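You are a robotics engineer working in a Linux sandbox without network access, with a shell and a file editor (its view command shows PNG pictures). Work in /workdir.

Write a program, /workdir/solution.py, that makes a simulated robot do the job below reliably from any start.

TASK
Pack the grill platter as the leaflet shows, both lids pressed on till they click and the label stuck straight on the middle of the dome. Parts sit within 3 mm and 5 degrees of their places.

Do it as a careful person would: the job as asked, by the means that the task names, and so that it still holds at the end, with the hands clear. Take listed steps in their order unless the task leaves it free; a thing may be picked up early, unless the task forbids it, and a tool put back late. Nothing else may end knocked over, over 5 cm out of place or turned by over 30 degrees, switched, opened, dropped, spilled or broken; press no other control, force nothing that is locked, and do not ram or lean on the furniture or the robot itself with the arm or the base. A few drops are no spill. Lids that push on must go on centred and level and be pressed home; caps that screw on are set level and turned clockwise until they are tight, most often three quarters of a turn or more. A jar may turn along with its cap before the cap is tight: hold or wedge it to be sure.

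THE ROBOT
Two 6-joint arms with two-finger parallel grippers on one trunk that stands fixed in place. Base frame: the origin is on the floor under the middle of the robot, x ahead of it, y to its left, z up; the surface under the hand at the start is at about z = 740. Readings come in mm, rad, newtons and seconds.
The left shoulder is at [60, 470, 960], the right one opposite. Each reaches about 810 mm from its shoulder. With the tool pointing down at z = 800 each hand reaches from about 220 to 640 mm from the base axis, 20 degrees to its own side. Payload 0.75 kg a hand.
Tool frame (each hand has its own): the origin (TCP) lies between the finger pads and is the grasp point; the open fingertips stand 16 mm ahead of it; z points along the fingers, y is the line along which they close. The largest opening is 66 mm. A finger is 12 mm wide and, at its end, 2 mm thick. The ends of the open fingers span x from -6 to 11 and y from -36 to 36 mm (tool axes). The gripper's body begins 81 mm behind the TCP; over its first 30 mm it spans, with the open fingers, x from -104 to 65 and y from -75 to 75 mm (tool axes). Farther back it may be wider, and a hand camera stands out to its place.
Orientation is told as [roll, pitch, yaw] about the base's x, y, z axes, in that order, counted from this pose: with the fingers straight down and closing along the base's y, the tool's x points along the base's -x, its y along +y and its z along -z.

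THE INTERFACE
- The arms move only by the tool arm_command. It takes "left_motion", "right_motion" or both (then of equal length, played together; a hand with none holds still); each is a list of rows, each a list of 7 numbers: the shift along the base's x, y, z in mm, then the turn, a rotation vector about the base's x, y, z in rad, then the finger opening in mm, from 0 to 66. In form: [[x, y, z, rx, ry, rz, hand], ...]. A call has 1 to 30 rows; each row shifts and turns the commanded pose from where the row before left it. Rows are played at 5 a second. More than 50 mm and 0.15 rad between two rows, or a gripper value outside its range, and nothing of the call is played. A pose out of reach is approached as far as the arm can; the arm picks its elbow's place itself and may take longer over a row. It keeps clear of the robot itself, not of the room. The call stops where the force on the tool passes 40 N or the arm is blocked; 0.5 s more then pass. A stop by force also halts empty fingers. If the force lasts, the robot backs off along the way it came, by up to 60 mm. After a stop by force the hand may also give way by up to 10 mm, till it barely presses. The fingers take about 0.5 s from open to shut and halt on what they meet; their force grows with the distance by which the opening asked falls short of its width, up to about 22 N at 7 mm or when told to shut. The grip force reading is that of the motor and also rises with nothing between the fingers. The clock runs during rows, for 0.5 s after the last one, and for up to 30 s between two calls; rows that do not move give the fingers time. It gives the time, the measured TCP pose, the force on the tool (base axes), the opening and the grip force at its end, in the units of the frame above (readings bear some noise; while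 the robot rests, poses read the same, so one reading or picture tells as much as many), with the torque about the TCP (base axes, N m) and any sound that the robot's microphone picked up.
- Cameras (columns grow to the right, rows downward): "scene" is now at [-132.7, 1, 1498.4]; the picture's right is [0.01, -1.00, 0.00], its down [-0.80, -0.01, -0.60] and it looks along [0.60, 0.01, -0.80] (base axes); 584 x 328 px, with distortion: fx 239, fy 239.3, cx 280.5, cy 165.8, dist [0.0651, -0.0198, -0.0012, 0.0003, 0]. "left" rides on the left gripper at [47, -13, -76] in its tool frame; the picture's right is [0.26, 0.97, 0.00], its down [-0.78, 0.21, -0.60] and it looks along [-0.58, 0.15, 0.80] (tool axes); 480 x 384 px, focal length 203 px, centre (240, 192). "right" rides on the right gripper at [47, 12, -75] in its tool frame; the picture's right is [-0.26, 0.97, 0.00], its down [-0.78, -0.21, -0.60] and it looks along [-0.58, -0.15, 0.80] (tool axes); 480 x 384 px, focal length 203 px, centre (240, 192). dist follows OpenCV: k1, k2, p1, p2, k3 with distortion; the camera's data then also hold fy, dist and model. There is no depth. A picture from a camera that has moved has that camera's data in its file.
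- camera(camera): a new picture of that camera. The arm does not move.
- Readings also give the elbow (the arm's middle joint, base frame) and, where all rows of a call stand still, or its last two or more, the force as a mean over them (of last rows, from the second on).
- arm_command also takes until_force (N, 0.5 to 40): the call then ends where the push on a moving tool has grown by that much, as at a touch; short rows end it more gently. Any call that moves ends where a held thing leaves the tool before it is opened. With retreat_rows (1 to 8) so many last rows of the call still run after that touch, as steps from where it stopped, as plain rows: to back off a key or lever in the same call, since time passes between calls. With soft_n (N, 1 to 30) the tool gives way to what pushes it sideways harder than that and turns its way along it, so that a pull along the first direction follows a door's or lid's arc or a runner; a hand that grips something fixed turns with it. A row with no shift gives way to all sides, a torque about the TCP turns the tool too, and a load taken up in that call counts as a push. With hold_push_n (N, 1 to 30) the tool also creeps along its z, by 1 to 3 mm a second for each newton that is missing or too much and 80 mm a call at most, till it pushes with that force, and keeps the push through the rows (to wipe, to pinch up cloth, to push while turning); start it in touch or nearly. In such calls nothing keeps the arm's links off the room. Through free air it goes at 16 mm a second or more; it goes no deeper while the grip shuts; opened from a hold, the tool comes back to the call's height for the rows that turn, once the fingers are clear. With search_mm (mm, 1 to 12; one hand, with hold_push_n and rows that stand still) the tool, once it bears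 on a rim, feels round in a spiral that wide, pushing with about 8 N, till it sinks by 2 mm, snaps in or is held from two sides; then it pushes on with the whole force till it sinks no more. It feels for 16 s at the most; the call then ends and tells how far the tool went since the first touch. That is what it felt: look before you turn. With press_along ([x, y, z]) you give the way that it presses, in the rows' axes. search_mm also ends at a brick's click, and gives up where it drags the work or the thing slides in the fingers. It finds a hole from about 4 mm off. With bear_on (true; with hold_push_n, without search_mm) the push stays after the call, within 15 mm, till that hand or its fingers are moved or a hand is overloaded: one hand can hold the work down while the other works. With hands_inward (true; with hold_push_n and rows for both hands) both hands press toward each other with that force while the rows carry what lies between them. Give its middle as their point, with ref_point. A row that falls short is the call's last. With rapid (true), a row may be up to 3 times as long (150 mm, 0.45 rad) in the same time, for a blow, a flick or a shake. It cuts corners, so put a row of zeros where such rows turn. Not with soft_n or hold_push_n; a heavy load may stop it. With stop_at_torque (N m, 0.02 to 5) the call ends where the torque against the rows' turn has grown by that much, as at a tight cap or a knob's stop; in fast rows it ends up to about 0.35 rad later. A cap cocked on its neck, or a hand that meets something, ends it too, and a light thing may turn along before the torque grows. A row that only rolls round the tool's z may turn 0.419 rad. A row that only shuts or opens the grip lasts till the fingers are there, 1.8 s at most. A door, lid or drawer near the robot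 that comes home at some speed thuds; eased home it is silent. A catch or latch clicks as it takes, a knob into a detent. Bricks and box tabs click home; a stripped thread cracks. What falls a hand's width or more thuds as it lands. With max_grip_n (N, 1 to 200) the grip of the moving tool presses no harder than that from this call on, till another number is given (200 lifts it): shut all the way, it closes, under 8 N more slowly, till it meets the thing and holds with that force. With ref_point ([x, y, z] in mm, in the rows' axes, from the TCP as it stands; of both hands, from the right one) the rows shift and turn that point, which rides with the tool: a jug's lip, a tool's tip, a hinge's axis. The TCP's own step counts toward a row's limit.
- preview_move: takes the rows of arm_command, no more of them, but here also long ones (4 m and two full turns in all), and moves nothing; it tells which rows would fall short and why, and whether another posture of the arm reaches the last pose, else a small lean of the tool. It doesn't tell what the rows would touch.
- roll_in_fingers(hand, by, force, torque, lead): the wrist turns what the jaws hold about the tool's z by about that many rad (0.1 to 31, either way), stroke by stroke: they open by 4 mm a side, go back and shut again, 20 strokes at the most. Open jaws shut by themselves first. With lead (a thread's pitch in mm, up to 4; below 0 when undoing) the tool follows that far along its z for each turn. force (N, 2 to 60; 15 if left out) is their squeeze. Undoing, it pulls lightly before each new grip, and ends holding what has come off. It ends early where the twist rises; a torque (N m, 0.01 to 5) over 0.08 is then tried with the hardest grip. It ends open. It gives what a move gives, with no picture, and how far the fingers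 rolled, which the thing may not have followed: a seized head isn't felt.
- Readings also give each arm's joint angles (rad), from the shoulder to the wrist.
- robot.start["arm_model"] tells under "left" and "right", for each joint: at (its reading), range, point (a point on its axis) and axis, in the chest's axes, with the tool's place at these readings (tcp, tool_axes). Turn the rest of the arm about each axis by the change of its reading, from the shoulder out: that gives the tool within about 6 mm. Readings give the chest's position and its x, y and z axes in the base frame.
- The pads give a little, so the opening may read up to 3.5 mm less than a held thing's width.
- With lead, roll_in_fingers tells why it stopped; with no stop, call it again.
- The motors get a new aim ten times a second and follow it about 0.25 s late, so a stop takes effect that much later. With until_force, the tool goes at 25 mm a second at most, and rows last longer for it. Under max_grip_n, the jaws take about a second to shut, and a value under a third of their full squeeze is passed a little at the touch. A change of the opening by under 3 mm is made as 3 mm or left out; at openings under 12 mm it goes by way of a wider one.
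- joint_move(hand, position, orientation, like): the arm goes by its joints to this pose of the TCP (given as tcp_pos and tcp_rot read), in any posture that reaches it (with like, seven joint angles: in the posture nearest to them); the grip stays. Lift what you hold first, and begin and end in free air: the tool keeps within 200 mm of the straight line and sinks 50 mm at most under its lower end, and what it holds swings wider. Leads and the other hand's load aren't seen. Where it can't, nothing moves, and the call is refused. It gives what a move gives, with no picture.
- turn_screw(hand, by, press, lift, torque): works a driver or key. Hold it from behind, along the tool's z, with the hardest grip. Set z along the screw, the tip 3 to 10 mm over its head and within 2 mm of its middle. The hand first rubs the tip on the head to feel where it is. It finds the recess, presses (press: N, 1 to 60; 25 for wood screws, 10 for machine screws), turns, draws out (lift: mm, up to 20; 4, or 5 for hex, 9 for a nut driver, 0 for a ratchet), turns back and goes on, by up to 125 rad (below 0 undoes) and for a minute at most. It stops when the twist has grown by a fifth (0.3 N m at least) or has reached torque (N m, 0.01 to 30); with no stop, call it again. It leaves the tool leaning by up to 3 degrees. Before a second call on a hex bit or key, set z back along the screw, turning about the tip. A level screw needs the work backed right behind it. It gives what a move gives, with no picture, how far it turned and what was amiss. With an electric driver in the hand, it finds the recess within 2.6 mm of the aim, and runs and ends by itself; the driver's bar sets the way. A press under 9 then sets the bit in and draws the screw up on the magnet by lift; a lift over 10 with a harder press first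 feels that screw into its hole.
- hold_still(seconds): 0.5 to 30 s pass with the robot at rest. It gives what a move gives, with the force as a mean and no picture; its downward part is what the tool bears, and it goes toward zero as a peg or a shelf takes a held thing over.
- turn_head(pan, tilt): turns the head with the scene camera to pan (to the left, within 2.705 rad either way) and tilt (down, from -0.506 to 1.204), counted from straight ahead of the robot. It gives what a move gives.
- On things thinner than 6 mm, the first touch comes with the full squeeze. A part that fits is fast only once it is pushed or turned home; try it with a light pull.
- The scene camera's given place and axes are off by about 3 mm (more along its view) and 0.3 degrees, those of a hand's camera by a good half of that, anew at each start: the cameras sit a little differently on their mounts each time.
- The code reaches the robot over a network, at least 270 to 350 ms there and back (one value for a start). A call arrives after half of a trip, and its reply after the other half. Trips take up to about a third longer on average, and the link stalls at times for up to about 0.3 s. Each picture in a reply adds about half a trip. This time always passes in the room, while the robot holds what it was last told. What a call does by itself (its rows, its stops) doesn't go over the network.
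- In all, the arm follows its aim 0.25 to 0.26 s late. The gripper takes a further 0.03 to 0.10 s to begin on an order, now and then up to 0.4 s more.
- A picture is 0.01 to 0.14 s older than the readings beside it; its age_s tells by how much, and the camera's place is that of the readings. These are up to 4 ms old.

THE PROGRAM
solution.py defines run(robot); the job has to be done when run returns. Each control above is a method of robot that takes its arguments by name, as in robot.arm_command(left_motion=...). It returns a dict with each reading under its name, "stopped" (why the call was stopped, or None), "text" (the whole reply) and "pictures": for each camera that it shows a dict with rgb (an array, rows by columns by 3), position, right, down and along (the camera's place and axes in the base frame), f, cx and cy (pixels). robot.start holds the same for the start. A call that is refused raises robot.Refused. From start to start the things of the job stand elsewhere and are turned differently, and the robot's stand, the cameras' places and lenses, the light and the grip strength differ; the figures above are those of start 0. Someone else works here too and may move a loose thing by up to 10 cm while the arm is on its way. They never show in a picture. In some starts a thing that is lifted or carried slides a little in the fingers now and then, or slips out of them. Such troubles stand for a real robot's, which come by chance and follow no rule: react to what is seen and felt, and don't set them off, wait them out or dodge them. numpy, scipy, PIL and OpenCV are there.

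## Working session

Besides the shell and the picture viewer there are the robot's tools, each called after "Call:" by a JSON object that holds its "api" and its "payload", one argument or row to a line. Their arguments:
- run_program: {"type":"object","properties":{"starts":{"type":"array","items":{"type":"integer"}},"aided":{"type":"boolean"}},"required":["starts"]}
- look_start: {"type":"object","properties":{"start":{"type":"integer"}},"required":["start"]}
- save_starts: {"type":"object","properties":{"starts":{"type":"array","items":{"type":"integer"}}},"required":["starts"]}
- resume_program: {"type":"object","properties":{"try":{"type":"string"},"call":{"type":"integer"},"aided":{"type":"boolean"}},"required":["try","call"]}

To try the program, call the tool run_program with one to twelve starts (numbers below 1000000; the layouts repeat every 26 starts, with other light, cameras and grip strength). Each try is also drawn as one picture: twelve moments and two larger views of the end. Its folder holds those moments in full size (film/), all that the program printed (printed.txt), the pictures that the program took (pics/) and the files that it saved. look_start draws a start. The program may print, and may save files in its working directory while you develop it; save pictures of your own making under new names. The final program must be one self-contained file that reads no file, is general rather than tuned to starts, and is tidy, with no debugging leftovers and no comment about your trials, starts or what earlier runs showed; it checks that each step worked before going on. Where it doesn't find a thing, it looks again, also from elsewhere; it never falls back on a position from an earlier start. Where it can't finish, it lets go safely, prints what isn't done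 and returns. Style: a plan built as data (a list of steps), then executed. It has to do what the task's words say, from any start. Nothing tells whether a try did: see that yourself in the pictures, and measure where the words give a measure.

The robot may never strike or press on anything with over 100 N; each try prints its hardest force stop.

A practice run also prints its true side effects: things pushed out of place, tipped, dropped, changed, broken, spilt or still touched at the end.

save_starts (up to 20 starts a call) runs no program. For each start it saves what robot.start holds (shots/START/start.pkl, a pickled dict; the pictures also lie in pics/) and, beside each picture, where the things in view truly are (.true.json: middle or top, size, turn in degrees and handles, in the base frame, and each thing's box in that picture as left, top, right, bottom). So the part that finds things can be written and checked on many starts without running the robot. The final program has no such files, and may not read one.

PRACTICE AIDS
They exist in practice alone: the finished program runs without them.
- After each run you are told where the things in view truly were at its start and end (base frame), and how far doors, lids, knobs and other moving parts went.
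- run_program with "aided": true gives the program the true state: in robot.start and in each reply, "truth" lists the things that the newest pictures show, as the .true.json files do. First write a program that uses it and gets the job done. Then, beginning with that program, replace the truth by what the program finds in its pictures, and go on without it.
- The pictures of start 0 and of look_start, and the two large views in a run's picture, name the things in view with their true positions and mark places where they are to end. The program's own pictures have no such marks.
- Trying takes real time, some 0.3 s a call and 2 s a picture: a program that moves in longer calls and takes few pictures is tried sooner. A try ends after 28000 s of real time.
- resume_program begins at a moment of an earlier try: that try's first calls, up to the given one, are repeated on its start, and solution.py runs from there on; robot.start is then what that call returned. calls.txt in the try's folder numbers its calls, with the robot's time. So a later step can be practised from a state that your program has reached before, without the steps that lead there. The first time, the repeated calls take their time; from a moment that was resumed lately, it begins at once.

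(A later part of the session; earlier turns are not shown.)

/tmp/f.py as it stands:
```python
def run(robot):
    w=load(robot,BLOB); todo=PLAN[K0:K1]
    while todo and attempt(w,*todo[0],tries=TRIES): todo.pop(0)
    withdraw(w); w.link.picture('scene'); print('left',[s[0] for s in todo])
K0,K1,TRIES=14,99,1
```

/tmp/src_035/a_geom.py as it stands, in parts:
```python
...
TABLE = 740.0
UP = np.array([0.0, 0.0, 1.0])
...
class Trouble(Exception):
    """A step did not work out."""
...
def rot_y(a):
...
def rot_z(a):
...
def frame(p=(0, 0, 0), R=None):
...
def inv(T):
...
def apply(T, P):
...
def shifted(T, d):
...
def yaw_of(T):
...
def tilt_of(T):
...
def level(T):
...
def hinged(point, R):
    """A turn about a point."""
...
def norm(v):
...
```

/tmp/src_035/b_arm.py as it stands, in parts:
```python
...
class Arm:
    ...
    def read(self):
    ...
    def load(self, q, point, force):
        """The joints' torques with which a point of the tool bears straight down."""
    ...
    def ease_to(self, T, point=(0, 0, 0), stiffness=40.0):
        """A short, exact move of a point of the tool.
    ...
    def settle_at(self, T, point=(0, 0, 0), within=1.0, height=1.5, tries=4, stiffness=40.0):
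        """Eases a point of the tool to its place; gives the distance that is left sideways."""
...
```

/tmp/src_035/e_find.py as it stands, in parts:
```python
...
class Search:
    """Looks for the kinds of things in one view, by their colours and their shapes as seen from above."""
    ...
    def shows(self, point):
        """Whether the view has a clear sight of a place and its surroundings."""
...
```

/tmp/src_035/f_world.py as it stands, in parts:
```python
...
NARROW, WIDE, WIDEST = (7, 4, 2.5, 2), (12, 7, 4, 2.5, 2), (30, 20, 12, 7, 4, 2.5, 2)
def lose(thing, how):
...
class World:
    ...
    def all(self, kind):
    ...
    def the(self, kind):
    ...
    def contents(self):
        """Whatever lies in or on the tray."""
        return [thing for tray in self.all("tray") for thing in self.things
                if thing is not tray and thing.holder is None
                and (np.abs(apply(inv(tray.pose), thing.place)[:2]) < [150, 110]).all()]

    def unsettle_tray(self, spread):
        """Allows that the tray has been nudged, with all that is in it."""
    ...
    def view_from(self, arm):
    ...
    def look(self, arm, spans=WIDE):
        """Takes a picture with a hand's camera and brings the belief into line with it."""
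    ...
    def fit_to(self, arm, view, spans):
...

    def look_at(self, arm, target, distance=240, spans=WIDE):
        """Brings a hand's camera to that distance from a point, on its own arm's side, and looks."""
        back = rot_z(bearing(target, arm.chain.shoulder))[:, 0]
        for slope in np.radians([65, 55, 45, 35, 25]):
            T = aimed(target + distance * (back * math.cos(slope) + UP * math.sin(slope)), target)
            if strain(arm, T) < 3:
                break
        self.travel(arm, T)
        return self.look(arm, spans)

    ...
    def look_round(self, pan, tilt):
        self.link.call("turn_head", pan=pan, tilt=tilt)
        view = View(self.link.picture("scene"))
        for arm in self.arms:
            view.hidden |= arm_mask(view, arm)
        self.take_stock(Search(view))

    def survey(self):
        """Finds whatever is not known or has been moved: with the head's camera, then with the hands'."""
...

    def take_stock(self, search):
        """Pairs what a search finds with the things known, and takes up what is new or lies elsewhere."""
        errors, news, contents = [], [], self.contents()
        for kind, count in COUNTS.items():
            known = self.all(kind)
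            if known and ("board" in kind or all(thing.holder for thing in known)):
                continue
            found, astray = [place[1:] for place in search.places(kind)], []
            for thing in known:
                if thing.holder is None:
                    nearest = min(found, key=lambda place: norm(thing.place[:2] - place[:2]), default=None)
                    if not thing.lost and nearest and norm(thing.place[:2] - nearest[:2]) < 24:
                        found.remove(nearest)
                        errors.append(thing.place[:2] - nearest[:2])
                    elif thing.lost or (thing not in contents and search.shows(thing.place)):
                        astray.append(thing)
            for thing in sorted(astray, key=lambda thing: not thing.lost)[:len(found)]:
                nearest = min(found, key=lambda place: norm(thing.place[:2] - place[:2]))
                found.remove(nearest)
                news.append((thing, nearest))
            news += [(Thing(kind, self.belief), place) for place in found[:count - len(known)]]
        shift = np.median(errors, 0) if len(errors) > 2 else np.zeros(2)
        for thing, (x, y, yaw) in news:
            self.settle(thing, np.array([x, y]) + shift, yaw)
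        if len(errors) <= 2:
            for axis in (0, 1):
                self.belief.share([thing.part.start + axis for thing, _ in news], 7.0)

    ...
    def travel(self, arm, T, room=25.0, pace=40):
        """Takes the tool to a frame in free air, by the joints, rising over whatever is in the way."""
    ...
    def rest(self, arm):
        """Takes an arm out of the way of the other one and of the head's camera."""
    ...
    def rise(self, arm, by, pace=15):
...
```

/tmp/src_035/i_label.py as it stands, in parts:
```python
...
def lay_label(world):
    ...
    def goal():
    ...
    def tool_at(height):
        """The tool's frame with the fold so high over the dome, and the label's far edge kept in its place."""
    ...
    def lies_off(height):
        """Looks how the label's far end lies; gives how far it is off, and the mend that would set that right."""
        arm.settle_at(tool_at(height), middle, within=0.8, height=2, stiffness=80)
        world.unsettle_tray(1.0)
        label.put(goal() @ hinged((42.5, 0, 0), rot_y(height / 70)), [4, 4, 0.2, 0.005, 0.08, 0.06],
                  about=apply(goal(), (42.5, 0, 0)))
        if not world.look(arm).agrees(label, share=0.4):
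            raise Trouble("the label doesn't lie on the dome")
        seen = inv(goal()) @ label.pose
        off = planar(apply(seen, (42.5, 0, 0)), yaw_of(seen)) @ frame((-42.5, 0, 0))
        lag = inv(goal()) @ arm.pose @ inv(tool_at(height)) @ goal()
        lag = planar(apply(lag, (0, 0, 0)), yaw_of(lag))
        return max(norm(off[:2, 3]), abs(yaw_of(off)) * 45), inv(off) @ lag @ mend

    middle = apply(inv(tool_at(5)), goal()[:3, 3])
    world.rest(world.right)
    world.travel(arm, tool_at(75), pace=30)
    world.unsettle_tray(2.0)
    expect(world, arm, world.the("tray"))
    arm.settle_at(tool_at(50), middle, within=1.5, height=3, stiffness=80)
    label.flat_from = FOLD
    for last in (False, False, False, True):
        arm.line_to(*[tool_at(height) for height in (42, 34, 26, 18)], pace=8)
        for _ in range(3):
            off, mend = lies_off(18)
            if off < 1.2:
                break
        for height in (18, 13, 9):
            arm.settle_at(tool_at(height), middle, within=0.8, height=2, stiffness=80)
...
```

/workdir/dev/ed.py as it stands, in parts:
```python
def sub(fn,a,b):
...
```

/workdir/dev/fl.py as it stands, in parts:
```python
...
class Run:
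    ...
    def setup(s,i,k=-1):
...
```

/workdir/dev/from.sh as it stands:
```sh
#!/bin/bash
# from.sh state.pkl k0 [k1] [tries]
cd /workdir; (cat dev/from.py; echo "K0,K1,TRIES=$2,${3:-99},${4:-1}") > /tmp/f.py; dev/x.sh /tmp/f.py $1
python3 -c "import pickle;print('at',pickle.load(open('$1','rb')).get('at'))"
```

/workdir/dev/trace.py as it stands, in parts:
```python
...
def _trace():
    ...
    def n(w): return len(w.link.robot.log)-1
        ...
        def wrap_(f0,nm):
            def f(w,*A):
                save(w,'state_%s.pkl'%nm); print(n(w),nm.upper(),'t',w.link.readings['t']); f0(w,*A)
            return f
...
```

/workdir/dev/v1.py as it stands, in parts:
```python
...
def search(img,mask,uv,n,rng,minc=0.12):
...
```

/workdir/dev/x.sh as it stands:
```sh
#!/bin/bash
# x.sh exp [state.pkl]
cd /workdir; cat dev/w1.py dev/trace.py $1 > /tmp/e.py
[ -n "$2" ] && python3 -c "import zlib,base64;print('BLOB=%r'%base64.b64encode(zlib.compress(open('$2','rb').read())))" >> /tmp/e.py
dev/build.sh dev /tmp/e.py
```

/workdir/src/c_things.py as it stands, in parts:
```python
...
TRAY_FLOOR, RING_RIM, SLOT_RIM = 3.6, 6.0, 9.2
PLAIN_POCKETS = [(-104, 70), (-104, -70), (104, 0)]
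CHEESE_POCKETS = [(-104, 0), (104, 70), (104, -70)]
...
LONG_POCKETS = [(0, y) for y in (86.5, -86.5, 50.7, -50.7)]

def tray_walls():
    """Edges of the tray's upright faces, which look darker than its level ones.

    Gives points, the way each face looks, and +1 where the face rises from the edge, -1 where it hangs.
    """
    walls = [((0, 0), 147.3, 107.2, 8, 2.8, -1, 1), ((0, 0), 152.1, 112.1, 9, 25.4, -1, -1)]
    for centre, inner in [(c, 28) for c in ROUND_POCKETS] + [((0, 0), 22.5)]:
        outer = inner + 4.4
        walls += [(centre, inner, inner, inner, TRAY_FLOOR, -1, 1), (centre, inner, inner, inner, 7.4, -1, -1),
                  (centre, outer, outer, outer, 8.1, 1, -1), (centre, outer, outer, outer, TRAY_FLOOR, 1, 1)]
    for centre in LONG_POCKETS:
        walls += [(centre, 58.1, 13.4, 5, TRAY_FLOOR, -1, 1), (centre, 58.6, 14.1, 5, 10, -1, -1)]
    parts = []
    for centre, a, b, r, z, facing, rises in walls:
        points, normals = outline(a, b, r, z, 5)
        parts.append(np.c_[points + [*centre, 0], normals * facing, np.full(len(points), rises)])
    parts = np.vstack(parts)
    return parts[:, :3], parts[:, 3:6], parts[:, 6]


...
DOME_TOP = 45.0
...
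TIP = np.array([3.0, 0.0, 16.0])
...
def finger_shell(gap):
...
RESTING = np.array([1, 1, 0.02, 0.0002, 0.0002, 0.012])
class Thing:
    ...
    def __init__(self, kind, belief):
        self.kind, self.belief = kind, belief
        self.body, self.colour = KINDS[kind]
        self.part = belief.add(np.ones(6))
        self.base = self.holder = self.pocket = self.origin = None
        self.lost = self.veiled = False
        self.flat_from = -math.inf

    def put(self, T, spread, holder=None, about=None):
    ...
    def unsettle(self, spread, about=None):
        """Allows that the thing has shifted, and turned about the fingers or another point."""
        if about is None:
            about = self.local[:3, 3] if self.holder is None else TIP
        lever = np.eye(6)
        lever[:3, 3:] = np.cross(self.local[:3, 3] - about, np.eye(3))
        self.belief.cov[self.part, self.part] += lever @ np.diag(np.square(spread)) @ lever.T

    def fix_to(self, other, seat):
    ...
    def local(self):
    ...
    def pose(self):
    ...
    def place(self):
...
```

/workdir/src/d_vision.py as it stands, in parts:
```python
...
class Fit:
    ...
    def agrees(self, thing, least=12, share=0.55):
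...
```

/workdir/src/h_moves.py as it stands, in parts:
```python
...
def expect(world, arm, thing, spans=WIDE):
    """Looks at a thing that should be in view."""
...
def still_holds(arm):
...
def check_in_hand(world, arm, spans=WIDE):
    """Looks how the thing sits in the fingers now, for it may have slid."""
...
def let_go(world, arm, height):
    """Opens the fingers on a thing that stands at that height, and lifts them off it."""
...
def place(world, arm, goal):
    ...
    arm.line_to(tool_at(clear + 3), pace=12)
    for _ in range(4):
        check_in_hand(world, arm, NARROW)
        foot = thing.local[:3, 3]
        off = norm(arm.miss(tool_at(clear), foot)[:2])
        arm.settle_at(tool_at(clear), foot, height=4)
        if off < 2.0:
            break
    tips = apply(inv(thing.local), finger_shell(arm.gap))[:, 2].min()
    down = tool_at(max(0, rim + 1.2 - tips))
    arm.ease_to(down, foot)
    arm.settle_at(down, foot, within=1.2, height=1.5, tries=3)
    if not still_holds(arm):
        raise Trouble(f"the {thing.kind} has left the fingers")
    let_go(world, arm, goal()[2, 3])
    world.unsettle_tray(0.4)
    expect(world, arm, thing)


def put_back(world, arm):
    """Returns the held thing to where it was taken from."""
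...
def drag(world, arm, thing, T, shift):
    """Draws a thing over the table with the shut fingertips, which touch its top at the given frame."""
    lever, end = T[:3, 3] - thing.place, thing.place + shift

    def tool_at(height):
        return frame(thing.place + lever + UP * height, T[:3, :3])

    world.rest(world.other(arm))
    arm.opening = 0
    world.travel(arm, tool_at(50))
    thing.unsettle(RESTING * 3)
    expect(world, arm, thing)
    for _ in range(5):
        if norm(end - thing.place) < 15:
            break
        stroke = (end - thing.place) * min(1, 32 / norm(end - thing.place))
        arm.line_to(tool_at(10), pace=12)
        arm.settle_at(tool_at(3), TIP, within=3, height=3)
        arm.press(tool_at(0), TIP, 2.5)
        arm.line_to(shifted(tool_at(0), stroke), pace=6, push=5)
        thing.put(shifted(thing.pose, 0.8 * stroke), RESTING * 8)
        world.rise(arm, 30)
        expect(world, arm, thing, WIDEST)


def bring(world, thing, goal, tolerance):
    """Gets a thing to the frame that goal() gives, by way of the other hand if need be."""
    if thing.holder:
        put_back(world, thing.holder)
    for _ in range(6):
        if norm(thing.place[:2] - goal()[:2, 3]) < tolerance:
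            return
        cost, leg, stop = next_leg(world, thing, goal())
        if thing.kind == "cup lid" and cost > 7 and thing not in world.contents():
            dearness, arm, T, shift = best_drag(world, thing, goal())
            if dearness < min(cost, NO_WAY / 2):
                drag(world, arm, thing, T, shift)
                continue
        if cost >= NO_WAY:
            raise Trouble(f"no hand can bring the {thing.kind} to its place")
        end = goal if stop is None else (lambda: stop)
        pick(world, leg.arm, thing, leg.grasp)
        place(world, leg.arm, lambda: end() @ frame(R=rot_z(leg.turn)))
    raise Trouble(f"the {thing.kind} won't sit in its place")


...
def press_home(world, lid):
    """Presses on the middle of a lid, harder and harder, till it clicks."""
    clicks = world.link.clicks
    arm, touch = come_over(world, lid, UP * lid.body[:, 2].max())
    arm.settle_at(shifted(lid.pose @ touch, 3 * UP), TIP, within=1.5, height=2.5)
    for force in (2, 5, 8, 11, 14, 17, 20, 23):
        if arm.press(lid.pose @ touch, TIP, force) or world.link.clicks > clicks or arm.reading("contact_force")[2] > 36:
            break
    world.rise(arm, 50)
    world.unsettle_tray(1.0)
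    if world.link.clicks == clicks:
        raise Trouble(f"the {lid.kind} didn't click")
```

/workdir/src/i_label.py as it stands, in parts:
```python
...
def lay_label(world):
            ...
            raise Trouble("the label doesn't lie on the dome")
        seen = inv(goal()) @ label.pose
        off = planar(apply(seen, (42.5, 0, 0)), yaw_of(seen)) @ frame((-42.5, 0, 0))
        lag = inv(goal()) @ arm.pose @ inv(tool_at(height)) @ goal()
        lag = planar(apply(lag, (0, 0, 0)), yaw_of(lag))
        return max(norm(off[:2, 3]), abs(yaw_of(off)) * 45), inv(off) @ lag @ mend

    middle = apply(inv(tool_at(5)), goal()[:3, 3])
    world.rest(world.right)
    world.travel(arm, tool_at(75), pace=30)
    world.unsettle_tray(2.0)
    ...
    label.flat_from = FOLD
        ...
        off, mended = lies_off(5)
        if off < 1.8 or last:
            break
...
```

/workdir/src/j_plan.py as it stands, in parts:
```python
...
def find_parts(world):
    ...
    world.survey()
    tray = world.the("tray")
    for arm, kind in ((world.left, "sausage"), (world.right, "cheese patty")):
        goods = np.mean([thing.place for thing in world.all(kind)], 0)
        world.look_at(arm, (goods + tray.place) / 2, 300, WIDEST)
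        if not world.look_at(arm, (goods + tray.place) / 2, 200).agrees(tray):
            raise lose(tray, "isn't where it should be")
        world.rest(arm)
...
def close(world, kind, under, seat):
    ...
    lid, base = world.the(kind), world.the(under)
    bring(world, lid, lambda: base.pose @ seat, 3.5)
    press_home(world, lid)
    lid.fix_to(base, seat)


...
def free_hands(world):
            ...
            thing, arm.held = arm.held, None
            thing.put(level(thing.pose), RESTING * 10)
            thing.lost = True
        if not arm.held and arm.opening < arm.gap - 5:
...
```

```bash
cd /workdir && cat dev/fl.py; echo ------; cat dev/a8.py; echo -----; cat dev/ed.py; cat dev/score.py; grep -h -E "LABEL \[" runs/035_start{1,4,6}/trace.txt | sed 's/.*look \(.\).*LABEL/\1/' | cut -c1-150
```

```text
# library: re-fit recorded looks with the current source
import sys,os
exec(open('/workdir/dev/off.py').read()); exec(open('/workdir/dev/w1.py').read())
class Run:
    def __init__(s,name):
        s.dir=name if '/' in name else sorted(glob.glob('/workdir/runs/%s*'%name))[0]; s.log=pickle.load(open(s.dir+'/log.pkl','rb')); s.fits={}
        files=sorted(glob.glob(s.dir+'/pics/*.png')); n={c:[f for f in files if f.endswith(c+'.png')] for c in('scene','left','right')}; s.pics={}
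        for i,(nm,kw,rep) in list(enumerate(s.log))[::-1]:
            for c in rep.get('pictures',{}):
                if n[c]: s.pics[i,c]=n[c].pop()
        if os.path.exists(s.dir+'/fits.pkl'):
            f=open(s.dir+'/fits.pkl','rb')
            while True:
                try: a,sp,d=pickle.load(f)
                except EOFError: break
                s.fits.setdefault(d['at'],[]).append((a,sp,d))
    def picture(s,i,c): return dict(s.log[i][2]['pictures'][c],rgb=cv2.imread(s.pics[i,c])[...,::-1].copy())
    def truth(s,i): return {(KN.get(t['name'],t['name']),k):t for k,t in enumerate(s.log[i][2].get('truth') or [])}
    def setup(s,i,k=-1):
        import copy
        a,sp,d=s.fits[i][k]; w=restore(FakeRobot(s.log[0][2]),copy.deepcopy(d)); arm=getattr(w,a)
        for t in w.things: t.body=KINDS[t.kind][0]
        w.link.picture=lambda c:s.picture(i,c)
        for e in w.arms: e.read=lambda:None
        return w,arm,w.view_from(arm),sp
def overlay(f,sc=1.5,mp=None,crop=None,text='',things=None):
    v=f.view; im=(255*np.clip(v.rgb[...,::-1]/255.,0,1)**.8).astype(np.uint8)
    if mp: m=v.maps[mp]; im=np.repeat((255*(m-m.min())/(m.max()-m.min())).astype(np.uint8)[...,None],3,2)
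    im=cv2.resize(im,None,fx=sc,fy=sc,interpolation=cv2.INTER_CUBIC)
    def dot(uv,c):
        for u in ((uv+.5)*sc-.5):
            if 0<=u[0]<im.shape[1]-2 and 0<=u[1]<im.shape[0]-2: im[int(u[1]+.5):int(u[1]+.5)+1+(sc>2),int(u[0]+.5):int(u[0]+.5)+1+(sc>2)]=c
    for t in things or f.things:
        for g in thing_edges(v,t,2): uv,d=v.project(g[1]); dot(uv[d>15],(0,255,255))
        for local,n,px,sh,_ in f.measure(t,2)[0]: dot(px,(255,0,255))
    im=im[::-1,::-1].copy()
    if crop: x,y,w,h=[int(c*sc) for c in crop]; im=im[y:y+h,x:x+w].copy()
    cv2.putText(im,text,(3,14),0,.5,(0,255,255)); return im
------
# size of the cheese / patty outlines after fitting (mean outward residual in px and mm) by distance and holder
exec(open('/workdir/dev/fl.py').read())
from multiprocessing import Pool
cv2.setNumThreads(1)
def one(r):
    R=Run(r); rows=[]
    for i in sorted(R.fits)[:75]:
        w,arm,v,sp=R.setup(i,0)
        for t in w.things:
            if t.kind.endswith('patty') and t.holder is None: t.unsettle(RESTING*3)
        if arm.held: w.belief.reset(arm.held.part,[.3,.3,.3,.01,.01,.03])
        f=w.fit_to(arm,v,sp)
        for th in w.things:
            if th.kind not in FOOD[:3] or not f.agrees(th,40): continue
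            for local,n,px,sh,lump in f.measure(th,3)[0]:
                if len(local)<25 or norm(n.mean(0))>.35: continue
                res,J,zoom=f.residuals(th,local,n,px); A=np.c_[np.ones(len(n)),n]; c=np.linalg.lstsq(A,res,rcond=None)[0]
                rows.append((FOOD.index(th.kind),lump,th.holder is not None,zoom.mean(),c[0],c[0]/zoom.mean(),int(r[-1]),arm is w.left))
    return rows
S=np.array(sum(Pool(2).map(one,sorted(glob.glob('/workdir/runs/035*'))),[]))
for k,l in((0,.55),(1,.55),(1,.1),(2,.55)):
    for h,lo,hi in((0,.5,.9),(0,.9,1.3),(0,1.3,1.7),(0,1.7,3),(1,0,4)):
        m=(S[:,0]==k)&(S[:,1]==l)&(S[:,2]==h)&(S[:,3]>lo)&(S[:,3]<hi)
        if m.sum(): print(FOOD[k],l,'held',h,'zoom %.1f n %d px %.2f (%.2f) mm %.2f'%(S[m,3].mean(),m.sum(),np.median(S[m,4]),S[m,4].std(),np.median(S[m,5])),' by start',' '.join('%.2f'%np.median(S[m&(S[:,6]==s),4]) for s in range(1,7) if (m&(S[:,6]==s)).any()))
-----
def sub(fn,a,b):
    fn='/workdir/'+fn; s=open(fn).read(); assert s.count(a)==1,(fn,s.count(a),a); open(fn,'w').write(s.replace(a,b))
# score.py run.. : errors of the last known truth of aided runs;  score.py - : paste "truly, at the end" lines
import sys,glob,pickle,re,numpy as np
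def rz(a): a=np.radians(a); return np.array([[np.cos(a),-np.sin(a)],[np.sin(a),np.cos(a)]])
def wrap(a,p): return (a+p/2)%p-p/2
P={'plain patty':[(-104,70),(-104,-70),(104,0)],'cheese-topped patty':[(-104,0),(104,70),(104,-70)],'beef sausage':[(0,y) for y in(86.5,50.7,-50.7,-86.5)],'butter cup':[(0,0)],'cup lid':[(0,0)],'clear dome lid':[(0,0)],'platter label':[(0,0)]}
def score(T):
    tr=[t for t in T if t[0]=='platter tray']
    if not tr: return 'no tray'
    _,c,yaw=tr[0]; out=[]; bad=[]
    for k,ps in P.items():
        s=[]
        for n,p,y in T:
            if n!=k: continue
            l=rz(-yaw)@(np.array(p[:2])-c[:2]); d=min(np.linalg.norm(l-q) for q in ps); a=wrap(y-yaw,90 if 'patty' in k else 360 if 'label' in k else 180)
            if 'cup' in k: a=0
            s.append('%.1f/%d'%(d,round(a))+('' if k in('plain patty','cheese-topped patty','beef sausage') else '@%d'%p[2]))
            if d>3 or (abs(a)>5 and k!='plain patty'): bad.append(k.split()[-1])
        out.append(k.split()[0][:3]+('' if 'patty' in k else k.split()[-1][:3])+' '+' '.join(s))
    return ' | '.join(out)+'  BAD %s'%bad*bool(bad)
if sys.argv[1]=='-':
    for line in sys.stdin:
        T=[(m[0].strip(),np.array(eval(m[1])),float(m[2])) for m in re.findall(r'(?:: |; )([a-z\- ]+) middle (\[[^\]]*\]), turned (-?[\d.]+)',line)]
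        if T: print(score(T))
else:
  for a in sys.argv[1:]:
    for r in sorted(glob.glob('/workdir/runs/%s*'%a)):
        log=pickle.load(open(r+'/log.pkl','rb')); tr=[e[2]['truth'] for e in log if e[2].get('truth')]
        if tr: print(r.split('/')[-1],score([(t['name'],np.array(t['centre']),t['yaw']) for t in tr[-1]]))
l [  2.0   0.9] -0.0 tilt 15[[515.0, 193.0, 822.0], -90.0, 841.0] [[515.0, 201.0, 789.0], 90.0, 820.0]
l [  0.1   0.2] 0.4 tilt 15[[515.0, 195.0, 823.0], -91.0, 843.0] [[515.0, 201.0, 789.0], 90.0, 820.0]
l [  0.8   1.3] 1.0 tilt 4[[515.0, 198.0, 815.0], -91.0, 827.0] [[514.0, 201.0, 789.0], 90.0, 820.0]
l [ -1.1   2.0] -1.0 tilt 0[[516.0, 201.0, 803.0], -91.0, 804.0] [[514.0, 201.0, 789.0], 90.0, 820.0]
l [ -1.0   2.3] -1.0 tilt 0[[516.0, 201.0, 803.0], -91.0, 804.0] [[514.0, 201.0, 789.0], 90.0, 820.0]
l [  2.0   2.2] 1.1 tilt 15[[500.0, 101.0, 822.0], -87.0, 841.0] [[497.0, 108.0, 789.0], -86.0, 820.0]
l [  1.2  -0.2] -0.0 tilt 15[[496.0, 102.0, 822.0], -87.0, 840.0] [[497.0, 108.0, 789.0], -86.0, 820.0]
l [  1.9   0.4] 0.8 tilt 4[[497.0, 104.0, 815.0], -87.0, 827.0] [[497.0, 108.0, 789.0], -86.0, 820.0]
l [ -0.5   2.0] 0.3 tilt 15[[496.0, 104.0, 822.0], -88.0, 840.0] [[494.0, 108.0, 789.0], -87.0, 820.0]
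l [ -0.3  -0.6] 0.2 tilt 15[[494.0, 104.0, 822.0], -89.0, 841.0] [[494.0, 108.0, 789.0], -87.0, 820.0]
l [  2.3   0.7] 0.8 tilt 4[[494.0, 104.0, 814.0], -88.0, 826.0] [[493.0, 108.0, 789.0], -87.0, 820.0]
l [  1.4   2.7] -1.0 tilt 15[[493.0, 106.0, 821.0], -89.0, 838.0] [[489.0, 111.0, 789.0], -87.0, 820.0]
l [  0.5   0.3] -0.6 tilt 15[[490.0, 107.0, 820.0], -89.0, 838.0] [[489.0, 111.0, 789.0], -87.0, 820.0]
l [  0.6   1.4] 0.3 tilt 4[[489.0, 109.0, 815.0], -88.0, 827.0] [[488.0, 111.0, 789.0], -87.0, 820.0]
l [ -0.8   1.0] -1.5 tilt 0[[489.0, 112.0, 803.0], -88.0, 804.0] [[489.0, 111.0, 789.0], -87.0, 820.0]
l [ -0.9   1.1] -1.3 tilt 0[[489.0, 112.0, 803.0], -88.0, 804.0] [[489.0, 111.0, 789.0], -87.0, 820.0]
l [  3.3  -1.2] 0.7 tilt 15[[492.0, 209.0, 821.0], -86.0, 840.0] [[492.0, 217.0, 789.0], -86.0, 820.0]
l [ -0.0   0.3] 0.2 tilt 15[[493.0, 213.0, 822.0], -86.0, 840.0] [[492.0, 217.0, 789.0], -86.0, 820.0]
l [  1.5   0.0] 0.4 tilt 4[[493.0, 213.0, 815.0], -86.0, 827.0] [[492.0, 217.0, 789.0], -86.0, 820.0]
l [ -1.1   0.9] -0.5 tilt 0[[492.0, 218.0, 803.0], -86.0, 804.0] [[492.0, 218.0, 789.0], -86.0, 820.0]
l [ -1.2   0.8] -0.5 tilt 0[[492.0, 218.0, 803.0], -86.0, 804.0] [[492.0, 218.0, 789.0], -86.0, 820.0]
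```

```bash
cd /workdir && python3 - <<'E'
exec(open('dev/ed.py').read())
sub('src/c_things.py','''        """Allows that the thing has shifted, and turned about the fingers or another point."""
        if about is None:
            about = self.local[:3, 3] if self.holder is None else TIP
        lever = np.eye(6)
        lever[:3, 3:] = np.cross(self.local[:3, 3] - about, np.eye(3))
''','''        """Allows that the thing has shifted and turned: in its own axes, or if held, in those of the fingers."""
        if about is None:
            about = self.local[:3, 3] if self.holder is None else TIP
        lever = np.eye(6)
        lever[:3, 3:] = np.cross(self.local[:3, 3] - about, np.eye(3))
        if self.holder is None:
            lever = lever @ np.kron(np.eye(2), rot_z(yaw_of(self.local)))
''')
E
cat > dev/a10.py <<'E'
exec(open('/workdir/dev/fl.py').read())
for r in sorted(glob.glob('/workdir/runs/035_start[1246]')):
    R=Run(r); print(r)
    for i in sorted(R.fits):
        a,sp,d=R.fits[i][0]
        l=[t for t,h in d['things'] if t['kind']=='label' and t['origin'] is not None and h is None]
        if not l: continue
        out=''
        for spread,ff in (([4,4,.2,.005,.08,.06],None),([4,4,.5,.02,.08,.06],None),([4,4,.2,.005,.03,.06],None)):
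            w,arm,v,sp=R.setup(i,0); label=w.the('label'); dome=w.the('dome'); G=dome.pose@frame(UP*DOME_TOP)
            if arm.held: 
                label.put(label.pose,spread,about=apply(G,(42.5,0,0)))
            f=w.fit_to(arm,v,sp); o=inv(dome.pose)@label.pose
            out+=' | %s %.1f tilt %.0f z %.1f'%(apply(o,(42.5,0,0))[:2]-42.5*rot_z(yaw_of(o))[:2,0],np.degrees(yaw_of(o)),np.degrees(tilt_of(o)),apply(o,(42.5,0,0))[2])
        print(i,out)
E
python3 dev/a10.py
```

```text
/workdir/runs/035_start1
452  | [  1.8   1.1] -0.3 tilt 15 z 45.0 | [  1.8   1.1] -0.1 tilt 14 z 45.0 | [  1.9   1.1] -0.3 tilt 15 z 45.0
457  | [ -0.2   0.5] -0.2 tilt 16 z 45.0 | [ -0.3   0.3] 0.2 tilt 17 z 45.1 | [ -0.3   0.6] -0.2 tilt 15 z 45.0
469  | [ -1.8   1.9] -0.9 tilt 4 z 45.0 | [ -1.8   1.7] -0.7 tilt 4 z 45.1 | [ -1.7   1.9] -0.9 tilt 4 z 45.0
478  | [ -1.0   2.0] -1.0 tilt 0 z 45.1 | [ -1.0   2.0] -1.0 tilt 0 z 45.1 | [ -1.0   2.0] -1.0 tilt 0 z 45.1
480  | [ -1.0   2.5] -0.9 tilt 0 z 45.1 | [ -1.0   2.5] -0.9 tilt 0 z 45.1 | [ -1.0   2.5] -0.9 tilt 0 z 45.1
/workdir/runs/035_start2
444  | [  2.0   0.4] 0.1 tilt 14 z 45.1 | [  2.0   0.0] 0.9 tilt 14 z 45.2 | [  2.1   0.4] 0.1 tilt 14 z 45.1
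447  | [  0.9   1.2] -1.6 tilt 14 z 45.1 | [  1.0   0.4] -0.6 tilt 13 z 45.2 | [  0.9   0.9] -1.6 tilt 15 z 45.1
449  | [  0.0   0.8] -1.7 tilt 14 z 45.1 | [  0.1   0.1] -0.6 tilt 12 z 45.2 | [ -0.0   0.7] -1.5 tilt 14 z 45.0
453  | [  0.9   1.5] -1.3 tilt 5 z 45.1 | [  0.9   0.8] -0.1 tilt 4 z 45.4 | [  0.9   1.6] -1.4 tilt 5 z 45.1
462  | [ -2.0   4.5] -2.6 tilt 0 z 45.2 | [ -2.0   4.5] -2.6 tilt 0 z 45.2 | [ -2.0   4.5] -2.6 tilt 0 z 45.2
464  | [ -1.9   4.9] -2.6 tilt 0 z 45.2 | [ -1.9   4.9] -2.6 tilt 0 z 45.2 | [ -1.9   4.9] -2.6 tilt 0 z 45.2
/workdir/runs/035_start4
522  | [  1.9   3.4] 0.1 tilt 14 z 45.0 | [  1.9   3.0] 0.8 tilt 13 z 45.1 | [  1.9   3.3] 0.2 tilt 14 z 45.0
527  | [  0.9  -0.0] -0.6 tilt 15 z 45.0 | [  1.0  -0.1] -0.4 tilt 14 z 45.1 | [  0.9   0.0] -0.6 tilt 15 z 45.0
532  | [  1.0   0.9] -0.3 tilt 3 z 45.1 | [  0.9   0.6] 0.1 tilt 2 z 45.2 | [  1.1   0.8] -0.2 tilt 3 z 45.1
536  | [ -1.0   3.3] -0.9 tilt 15 z 45.0 | [ -0.7   2.1] -0.1 tilt 15 z 45.1 | [ -0.8   2.8] -0.7 tilt 15 z 45.0
538  | [ -0.6   0.3] -0.8 tilt 15 z 45.1 | [ -0.5  -0.1] -0.2 tilt 15 z 45.1 | [ -0.5   0.5] -0.8 tilt 15 z 45.0
545  | [  0.1   1.3] -1.0 tilt 2 z 45.1 | [  0.2   0.9] -0.7 tilt 2 z 45.1 | [  0.1   1.0] -0.8 tilt 3 z 45.0
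549  | [  0.8   3.6] -2.3 tilt 14 z 45.1 | [  0.9   3.3] -1.5 tilt 13 z 45.1 | [  0.8   3.4] -2.3 tilt 14 z 45.0
552  | [ -0.0   1.3] -1.3 tilt 12 z 45.0 | [  0.0   1.1] -0.9 tilt 12 z 45.1 | [ -0.0   1.1] -1.3 tilt 14 z 45.0
557  | [  0.1   1.3] -0.6 tilt 6 z 45.1 | [  0.3   0.9] 0.0 tilt 6 z 45.3 | [  0.0   1.4] -0.6 tilt 5 z 45.1
566  | [ -0.9   1.0] -1.5 tilt 0 z 45.0 | [ -0.9   1.0] -1.5 tilt 0 z 45.0 | [ -0.9   1.0] -1.5 tilt 0 z 45.0
568  | [ -1.0   1.2] -1.4 tilt 0 z 44.8 | [ -1.0   1.2] -1.4 tilt 0 z 44.8 | [ -1.0   1.2] -1.4 tilt 0 z 44.8
/workdir/runs/035_start6
472  | [  3.0  -0.7] -0.3 tilt 13 z 45.1 | [  3.0  -0.9] 0.1 tilt 13 z 45.1 | [  3.1  -0.8] -0.1 tilt 14 z 45.0
474  | [ -0.4   0.9] -0.6 tilt 14 z 45.1 | [ -0.3   0.6] -0.1 tilt 14 z 45.1 | [ -0.4   1.0] -0.7 tilt 14 z 45.0
482  | [  1.0   0.7] -0.4 tilt 3 z 45.1 | [  1.1   0.3] -0.1 tilt 2 z 45.2 | [  1.0   0.5] -0.4 tilt 3 z 45.1
491  | [ -1.0   0.7] -0.5 tilt 0 z 45.1 | [ -1.0   0.7] -0.5 tilt 0 z 45.1 | [ -1.0   0.7] -0.5 tilt 0 z 45.1
493  | [ -1.2   0.8] -0.5 tilt 0 z 45.0 | [ -1.2   0.8] -0.5 tilt 0 z 45.0 | [ -1.2   0.8] -0.5 tilt 0 z 45.0
```

```bash
cd /workdir && python3 - <<'E'
exec(open('dev/ed.py').read())
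sub('src/i_label.py','''        label.put(goal() @ hinged((42.5, 0, 0), rot_y(height / 70)), [4, 4, 0.2, 0.005, 0.08, 0.06],
                  about=apply(goal(), (42.5, 0, 0)))
        if not world.look(arm).agrees(label, share=0.4):
            raise Trouble("the label doesn't lie on the dome")
''','''        label.put(goal() @ hinged((42.5, 0, 0), rot_y(height / 70)), [4, 4, 0.3, 0.005, 0.08, 0.06],
                  about=apply(goal(), (42.5, 0, 0)))
        if not world.look(world.right).agrees(label, share=0.4):
            raise Trouble("the label doesn't lie on the dome")
        world.look(arm, NARROW)
''')
sub('src/i_label.py','''    expect(world, arm, world.the("tray"))
    arm.settle_at(tool_at(50)''','''    expect(world, arm, world.the("tray"))
    world.look_at(world.right, apply(goal(), (20, 0, 0)), 200)
    arm.settle_at(tool_at(50)''')
E
dev/from.sh runs/035_start2/state_lay_label.pkl 14; python3 - <<'E'
import glob,json,numpy as np
rows=[]
for f in sorted(glob.glob('/workdir/shots/*/pics/*scene*.true.json'))+sorted(glob.glob('/workdir/shots/*/*scene*.true.json')):
    d=json.load(open(f)); d=d if isinstance(d,list) else d.get('things',d)
    for t in d:
        if t['name']=='platter tray': rows.append((int(f.split('/')[3]),t['centre'],t['yaw']))
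for r in sorted(rows): print(r,end='; ')
E
```

```text
2125 solution.py
at 433
(0, [523.0, 217.0, 753.0], -88.0); (1, [514.0, 201.0, 753.0], -90.0); (2, [504.0, 217.0, 753.0], -87.0); (3, [541.0, 189.0, 753.0], -92.0); (4, [499.0, 105.0, 753.0], -86.0); (5, [521.0, 183.0, 753.0], -88.0); (6, [497.0, 217.0, 753.0], -87.0); (7, [490.0, 220.0, 753.0], -90.0); (8, [501.0, 214.0, 753.0], -93.0); (9, [512.0, 194.0, 753.0], -90.0); (10, [493.0, 200.0, 753.0], -90.0); (11, [519.0, 38.0, 753.0], -90.0); (12, [516.0, 217.0, 753.0], -91.0); (13, [549.0, 156.0, 753.0], -91.0); (14, [518.0, 58.0, 753.0], -91.0); (15, [523.0, 202.0, 753.0], -96.0); (16, [513.0, 187.0, 753.0], -93.0); (17, [497.0, 219.0, 753.0], -88.0); (18, [529.0, 204.0, 753.0], -82.0); (19, [503.0, 197.0, 753.0], -82.0); (20, [493.0, 200.0, 753.0], -90.0); (21, [514.0, 106.0, 753.0], -89.0); (22, [493.0, 201.0, 753.0], -90.0); (23, [516.0, 201.0, 753.0], -94.0); (24, [497.0, 205.0, 753.0], -89.0); (25, [504.0, 202.0, 753.0], -92.0); 
```

Call:
{"api": "resume_program", "payload": {
  "try": "035_start2",
  "call": 433,
  "aided": true
}}

```text
start 2: the program ran to its end; ended at 1224 s after 71 calls; force stops 0; side effects: none; picture: runs/036_start2/film.png
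truly, at the start (base frame, mm): platter tray middle [504.0, 217.0, 753.0], turned -87.0 degrees; plain patty middle [316.0, -80.0, 757.0], turned -98.0 degrees; cheese-topped patty middle [405.0, -93.0, 758.0], turned -98.0 degrees; plain patty middle [304.0, -164.0, 757.0], turned -98.0 degrees; cheese-topped patty middle [393.0, -178.0, 758.0], turned -98.0 degrees; plain patty middle [291.0, -248.0, 757.0], turned -98.0 degrees; cheese-topped patty middle [380.0, -262.0, 758.0], turned -98.0 degrees; beef sausage middle [271.0, 304.0, 759.0], turned -87.0 degrees; beef sausage middle [277.0, 164.0, 759.0], turned -87.0 degrees; beef sausage middle [321.0, 306.0, 759.0], turned -87.0 degrees; beef sausage middle [327.0, 166.0, 759.0], turned -87.0 degrees; butter cup middle [517.0, -72.0, 756.0], turned -85.0 degrees; platter label middle [550.0, -200.0, 815.0], turned -102.0 degrees; cup lid middle [588.0, 1.0, 745.0], turned -96.0 degrees; clear dome lid middle [453.0, 578.0, 771.0], turned -2.0 degrees; patty board middle [348.0, -171.0, 744.0], turned -98.0 degrees
truly, at the end (base frame, mm): platter tray middle [504.0, 220.0, 753.0], turned -88.0 degrees; plain patty middle [569.0, 326.0, 753.0], turned -86.0 degrees; cheese-topped patty middle [499.0, 325.0, 754.0], turned -88.0 degrees; plain patty middle [431.0, 320.0, 753.0], turned 92.0 degrees; cheese-topped patty middle [577.0, 120.0, 754.0], turned 93.0 degrees; plain patty middle [507.0, 116.0, 753.0], turned 92.0 degrees; cheese-topped patty middle [437.0, 112.0, 754.0], turned -87.0 degrees; beef sausage middle [590.0, 223.0, 755.0], turned -87.0 degrees; beef sausage middle [416.0, 217.0, 755.0], turned -88.0 degrees; beef sausage middle [453.0, 218.0, 755.0], turned -87.0 degrees; platter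 label middle [503.0, 220.0, 803.0], turned -87.0 degrees; cup lid middle [504.0, 220.0, 774.0], turned -107.0 degrees; clear dome lid middle [504.0, 220.0, 789.0], turned -88.0 degrees; sausage board middle [299.0, 235.0, 744.0], turned -87.0 degrees; patty board middle [348.0, -171.0, 744.0], turned -98.0 degrees
left []
```

```bash
cd /workdir && cut -c1-250 runs/036_start2/trace.txt | grep -v ease; python3 dev/fit.py 036 2 1.3 10 12 14 16 >/dev/null
```

```text
1 STEP 14 stick the label on t 1049.0
1 LAY_LABEL t 1049.0
  5 look l [  0.3   0.4   0.8] [  0.6  -0.6  -0.3] tra37/37 cup67/69 dom83/198
  8 look r [  1.1  -0.5   1.5] [  0.2   0.3  -0.2] tra109/154 lab69/74 cup52/52 dom102/287
  15 look r [ -0.2  -0.2   0.6] [ -0.1   0.1   0.0] tra95/142 lab49/50 cup33/33 dom136/289 LABEL [  3.0   3.1] -2.0 tilt 8[[505.0, 215.0, 821.0], -89.0, 839.0] [[504.0, 220.0, 789.0], -88.0, 820.0]
  16 look l [  0.3   0.0   1.0] [  0.1  -0.2  -0.0] tra29/34 lab58/60 sau0/14 sau10/61 cup22/22 dom99/165 LABEL [  2.5   2.3] -1.0 tilt 10[[505.0, 215.0, 821.0], -89.0, 839.0] [[504.0, 220.0, 789.0], -88.0, 820.0]
  20 look r [ -0.0  -0.1   0.0] [ -0.0   0.0   0.0] tra139/140 lab51/51 cup32/32 dom150/277 LABEL [ -0.7   0.1] -0.8 tilt 6[[502.0, 217.0, 821.0], -88.0, 838.0] [[504.0, 220.0, 789.0], -88.0, 820.0]
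  21 look l [ -0.3  -0.5   0.1] [ -0.3   0.2  -0.0] tra33/36 lab60/61 sau23/65 cup14/14 dom121/232 LABEL [ -0.7  -0.4] -0.1 tilt 7[[502.0, 216.0, 821.0], -88.0, 839.0] [[504.0, 220.0, 789.0], -88.0, 820.0]
  27 look r [ -0.0  -0.3   0.1] [ -0.1   0.0   0.0] tra144/148 lab54/54 cup31/31 dom158/274 LABEL [  0.3   0.5] -0.2 tilt 1[[503.0, 217.0, 815.0], -88.0, 826.0] [[504.0, 220.0, 789.0], -88.0, 820.0]
  28 look l [ -0.5   0.2  -0.7] [ -0.1   0.2   0.1] tra34/35 lab66/68 sau0/53 dom66/174 LABEL [  0.0  -0.3] 0.5 tilt 0[[503.0, 217.0, 815.0], -88.0, 826.0] [[504.0, 220.0, 789.0], -88.0, 820.0]
    29 press 0.5 miss [ -0.2   0.1  -4.9] F [ -2.7   1.0   1.5] clicks 0 
    30 press 2 miss [  0.4   0.1  -2.2] F [ -0.4   2.0   3.3] clicks 0 
    31 press 4 miss [  0.1   0.2  -1.8] F [ -3.3   3.2  10.9] clicks 0 
35 STEP 15 smooth the label t 1127.0
  39 look l [  0.8  -0.1   0.5] [ -0.2  -0.0   0.2] tra69/69 lab157/158 dom191/320 LABEL [ -1.0  -0.4] 0.4 tilt 0[[502.0, 220.0, 803.0], -87.0, 804.0] [[503.0, 220.0, 789.0], -88.0, 820.0]
  41 look l [ -0.2   0.2  -0.4] [  0.1   0.1  -0.0] tra27/27 lab164/164 dom97/243 LABEL [ -0.7  -0.0] 0.5 tilt 0[[502.0, 220.0, 803.0], -87.0, 804.0] [[503.0, 220.0, 789.0], -88.0, 820.0]
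    43 press 4 miss [  1.3   0.1   0.1] F [ -1.9  -0.1   9.5] clicks 0 
    46 press 4 miss [  0.3  -0.7   0.1] F [ -3.6   2.2  11.2] clicks 0 
    49 press 4 miss [  0.9  -0.6   0.1] F [  0.8   0.4  12.1] clicks 0 
    52 press 4 miss [  1.3  -0.9   0.4] F [  1.5   1.2  12.2] clicks 0 
    55 press 4 miss [  2.0  -0.1   0.0] F [ -4.2   1.7   8.9] clicks 0 
    58 press 4 miss [  0.6  -0.9   0.1] F [ -1.8   0.4  13.4] clicks 0 
    61 press 4 miss [  0.4   0.1   0.5] F [  0.7   1.0  14.0] clicks 0 
    64 press 4 miss [  1.4  -1.5   0.3] F [ -8.9   4.7  10.4] clicks 0 
    67 press 4 miss [  0.8   0.4   0.4] F [  1.9  -0.7  12.8] clicks 0 
```

View /workdir/pics/m.png

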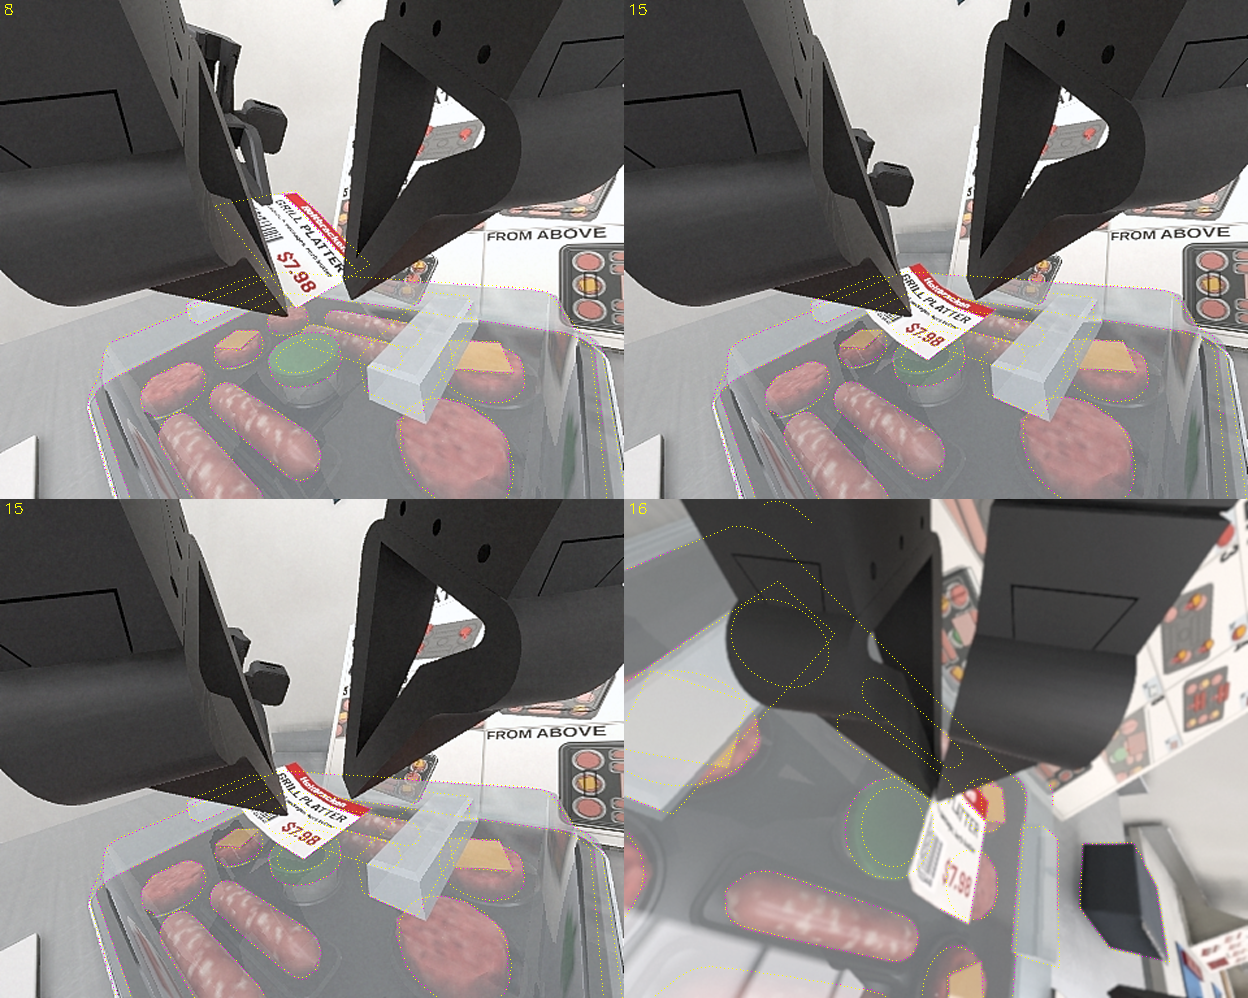

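```bash
cd /workdir && python3 - <<'E'
exec(open('dev/ed.py').read())
sub('src/i_label.py','''    world.rest(world.right)
    world.travel(arm, tool_at(75), pace=30)''','''    world.right.opening = 66
    world.rest(world.right)
    world.travel(arm, tool_at(75), pace=30)''')
sub('src/i_label.py','if off < 1.8 or last:','if off < 1.6 or last:')
# things
sub('src/c_things.py','self.base = self.holder = self.pocket = self.origin = None','self.base = self.holder = self.origin = None')
sub('src/c_things.py','''

def tray_walls():''','''LEAFLET = {"plain patty": PLAIN_POCKETS, "cheese patty": CHEESE_POCKETS, "sausage": LONG_POCKETS,
           "butter cup": [(0, 0)]}


def tray_walls():''')
# world
sub('src/f_world.py','if thing is not tray and thing.holder is None\n','if thing is not tray and thing.holder is None and not thing.lost\n')
sub('src/f_world.py','''        self.take_stock(Search(view))

    def survey''','''        self.take_stock(Search(view), everything=True)

    def survey''')
sub('src/f_world.py','''    def take_stock(self, search):
        """Pairs what a search finds with the things known, and takes up what is new or lies elsewhere."""''','''    def take_stock(self, search, everything=False):
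        """Pairs what a search finds with the things known, and takes up what is new, was lost or lies elsewhere."""''')
sub('src/f_world.py','elif thing.lost or (thing not in contents and search.shows(thing.place)):','elif thing.lost or (everything and thing not in contents and search.shows(thing.place)):')
sub('src/f_world.py','''    def look_at(self, arm,''','''    def look_among(self, arm, thing, guesses, spread):
        """Looks for a thing at several frames, and keeps the one that the picture bears out best."""
        view, belief, tried = self.view_from(arm), self.belief, []
        x, cov = belief.x, belief.cov
        for T in guesses:
            belief.x, belief.cov = x.copy(), cov.copy()
            thing.put(T, spread)
            fit = self.fit_to(arm, view, WIDE)
            agreeing, looked = fit.support.get(thing, (0, 0))
            tried.append((agreeing / (looked + 10), fit, T, belief.x, belief.cov))
        _, fit, thing.base, belief.x, belief.cov = max(tried, key=lambda guess: guess[0])
        return fit

    def look_at(self, arm,''')
# moves
sub('src/h_moves.py','''        thing.put(shifted(thing.pose, 0.8 * stroke), RESTING * 8)
        world.rise(arm, 30)
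        expect(world, arm, thing, WIDEST)
''','''        world.rise(arm, 30)
        guesses = [shifted(thing.pose, stroke * share) for share in (0.1, 0.4, 0.7, 1.0)]
        if not world.look_among(arm, thing, guesses, RESTING * 6).agrees(thing, share=0.45):
            raise lose(thing, "didn't follow the fingertips")
''')
sub('src/h_moves.py','''    tips = apply(inv(thing.local), finger_shell(arm.gap))[:, 2].min()
    down = tool_at(max(0, rim + 1.2 - tips))
    arm.ease_to(down, foot)
    arm.settle_at(down, foot, within=1.2, height=1.5, tries=3)
    if not still_holds(arm):
        raise Trouble(f"the {thing.kind} has left the fingers")
    let_go(world, arm, goal()[2, 3])
    world.unsettle_tray(0.4)
''','''    low = max(0, rim + 1.2 - apply(inv(thing.local), finger_shell(arm.gap))[:, 2].min())
    arm.ease_to(tool_at(low), foot)
    arm.settle_at(tool_at(low), foot, within=1.2, height=1.5, tries=3)
    if low > 2:
        check_in_hand(world, arm, NARROW)
        arm.settle_at(tool_at(low), thing.local[:3, 3], within=1.2, height=2, tries=3)
    if not still_holds(arm):
        raise Trouble(f"the {thing.kind} has left the fingers")
    let_go(world, arm, goal()[2, 3])
    world.unsettle_tray(0.4)
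    if thing.kind == "cup lid":
        thing.unsettle([0, 0, 0.7, 0.05, 0.05, 0])
''')
sub('src/h_moves.py','''def bring(world, thing, goal, tolerance):
    """Gets a thing to the frame that goal() gives, by way of the other hand if need be."""
    if thing.holder:
        put_back(world, thing.holder)
    for _ in range(6):
        if norm(thing.place[:2] - goal()[:2, 3]) < tolerance:
            return
''','''def bring(world, thing, goal, tolerance, anew=False):
    """Gets a thing to the frame that goal() gives, by way of the other hand if need be."""
    if thing.holder:
        put_back(world, thing.holder)
    for k in range(6):
        if (k or not anew) and norm(thing.place[:2] - goal()[:2, 3]) < tolerance and tilt_of(thing.pose) < 0.09:
            return
''')
sub('src/h_moves.py','''    """Presses on the middle of a lid, harder and harder, till it clicks."""''','''    """Presses on the middle of a lid, harder and harder; tells whether it clicked."""''')
sub('src/h_moves.py','''    if world.link.clicks == clicks:
        raise Trouble(f"the {lid.kind} didn't click")''','''    return world.link.clicks > clicks''')
# plan
sub('src/j_plan.py','''    tray = world.the("tray")
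    thing = min((thing for thing in world.all(kind) if thing.pocket in (pocket, None)),
                key=lambda thing: (thing.pocket is None, norm(thing.place - world.left.chain.shoulder)))
    thing.pocket = pocket
    bring(world, thing, lambda: tray.pose @ frame((*pocket, TRAY_FLOOR)), 2.6)
''','''    tray, contents = world.the("tray"), world.contents()

    def urgency(thing):
        if thing not in contents:
            return -1 if thing.holder else norm(thing.place - world.left.chain.shoulder) + 300
        away = {each: norm(apply(inv(tray.pose), thing.place)[:2] - each) for each in LEAFLET[kind]}
        packed = min(away.values()) < min(6, away[pocket])
        return math.inf if packed else away[pocket]

    bring(world, min(world.all(kind), key=urgency), lambda: tray.pose @ frame((*pocket, TRAY_FLOOR)), 2.6)
''')
sub('src/j_plan.py','''    bring(world, lid, lambda: base.pose @ seat, 3.5)
    press_home(world, lid)
    lid.fix_to(base, seat)
''','''    for anew in (False, True):
        bring(world, lid, lambda: base.pose @ seat, 3.5, anew)
        if press_home(world, lid):
            return lid.fix_to(base, seat)
    raise Trouble(f"the {kind} didn't click")
''')
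sub('src/j_plan.py','''            thing.put(level(thing.pose), RESTING * 10)
''','''            thing.put(frame([*thing.place[:2], TABLE], rot_z(yaw_of(thing.pose))), RESTING * 10)
''')
sub('dev/trace.py',"print(n(w),nm.upper(),'t',w.link.readings['t']); f0(w,*A)","print(n(w),nm.upper(),'t',w.link.readings['t']); return f0(w,*A)")
E
sed -n 14,24p src/c_things.py; dev/x.sh dev/none.py
```

```text
PLAIN_POCKETS = [(-104, 70), (-104, -70), (104, 0)]
CHEESE_POCKETS = [(-104, 0), (104, 70), (104, -70)]
ROUND_POCKETS = PLAIN_POCKETS + CHEESE_POCKETS
LONG_POCKETS = [(0, y) for y in (86.5, -86.5, 50.7, -50.7)]
LEAFLET = {"plain patty": PLAIN_POCKETS, "cheese patty": CHEESE_POCKETS, "sausage": LONG_POCKETS,
           "butter cup": [(0, 0)]}


def tray_walls():
    """Edges of the tray's upright faces, which look darker than its level ones.

2147 solution.py
```

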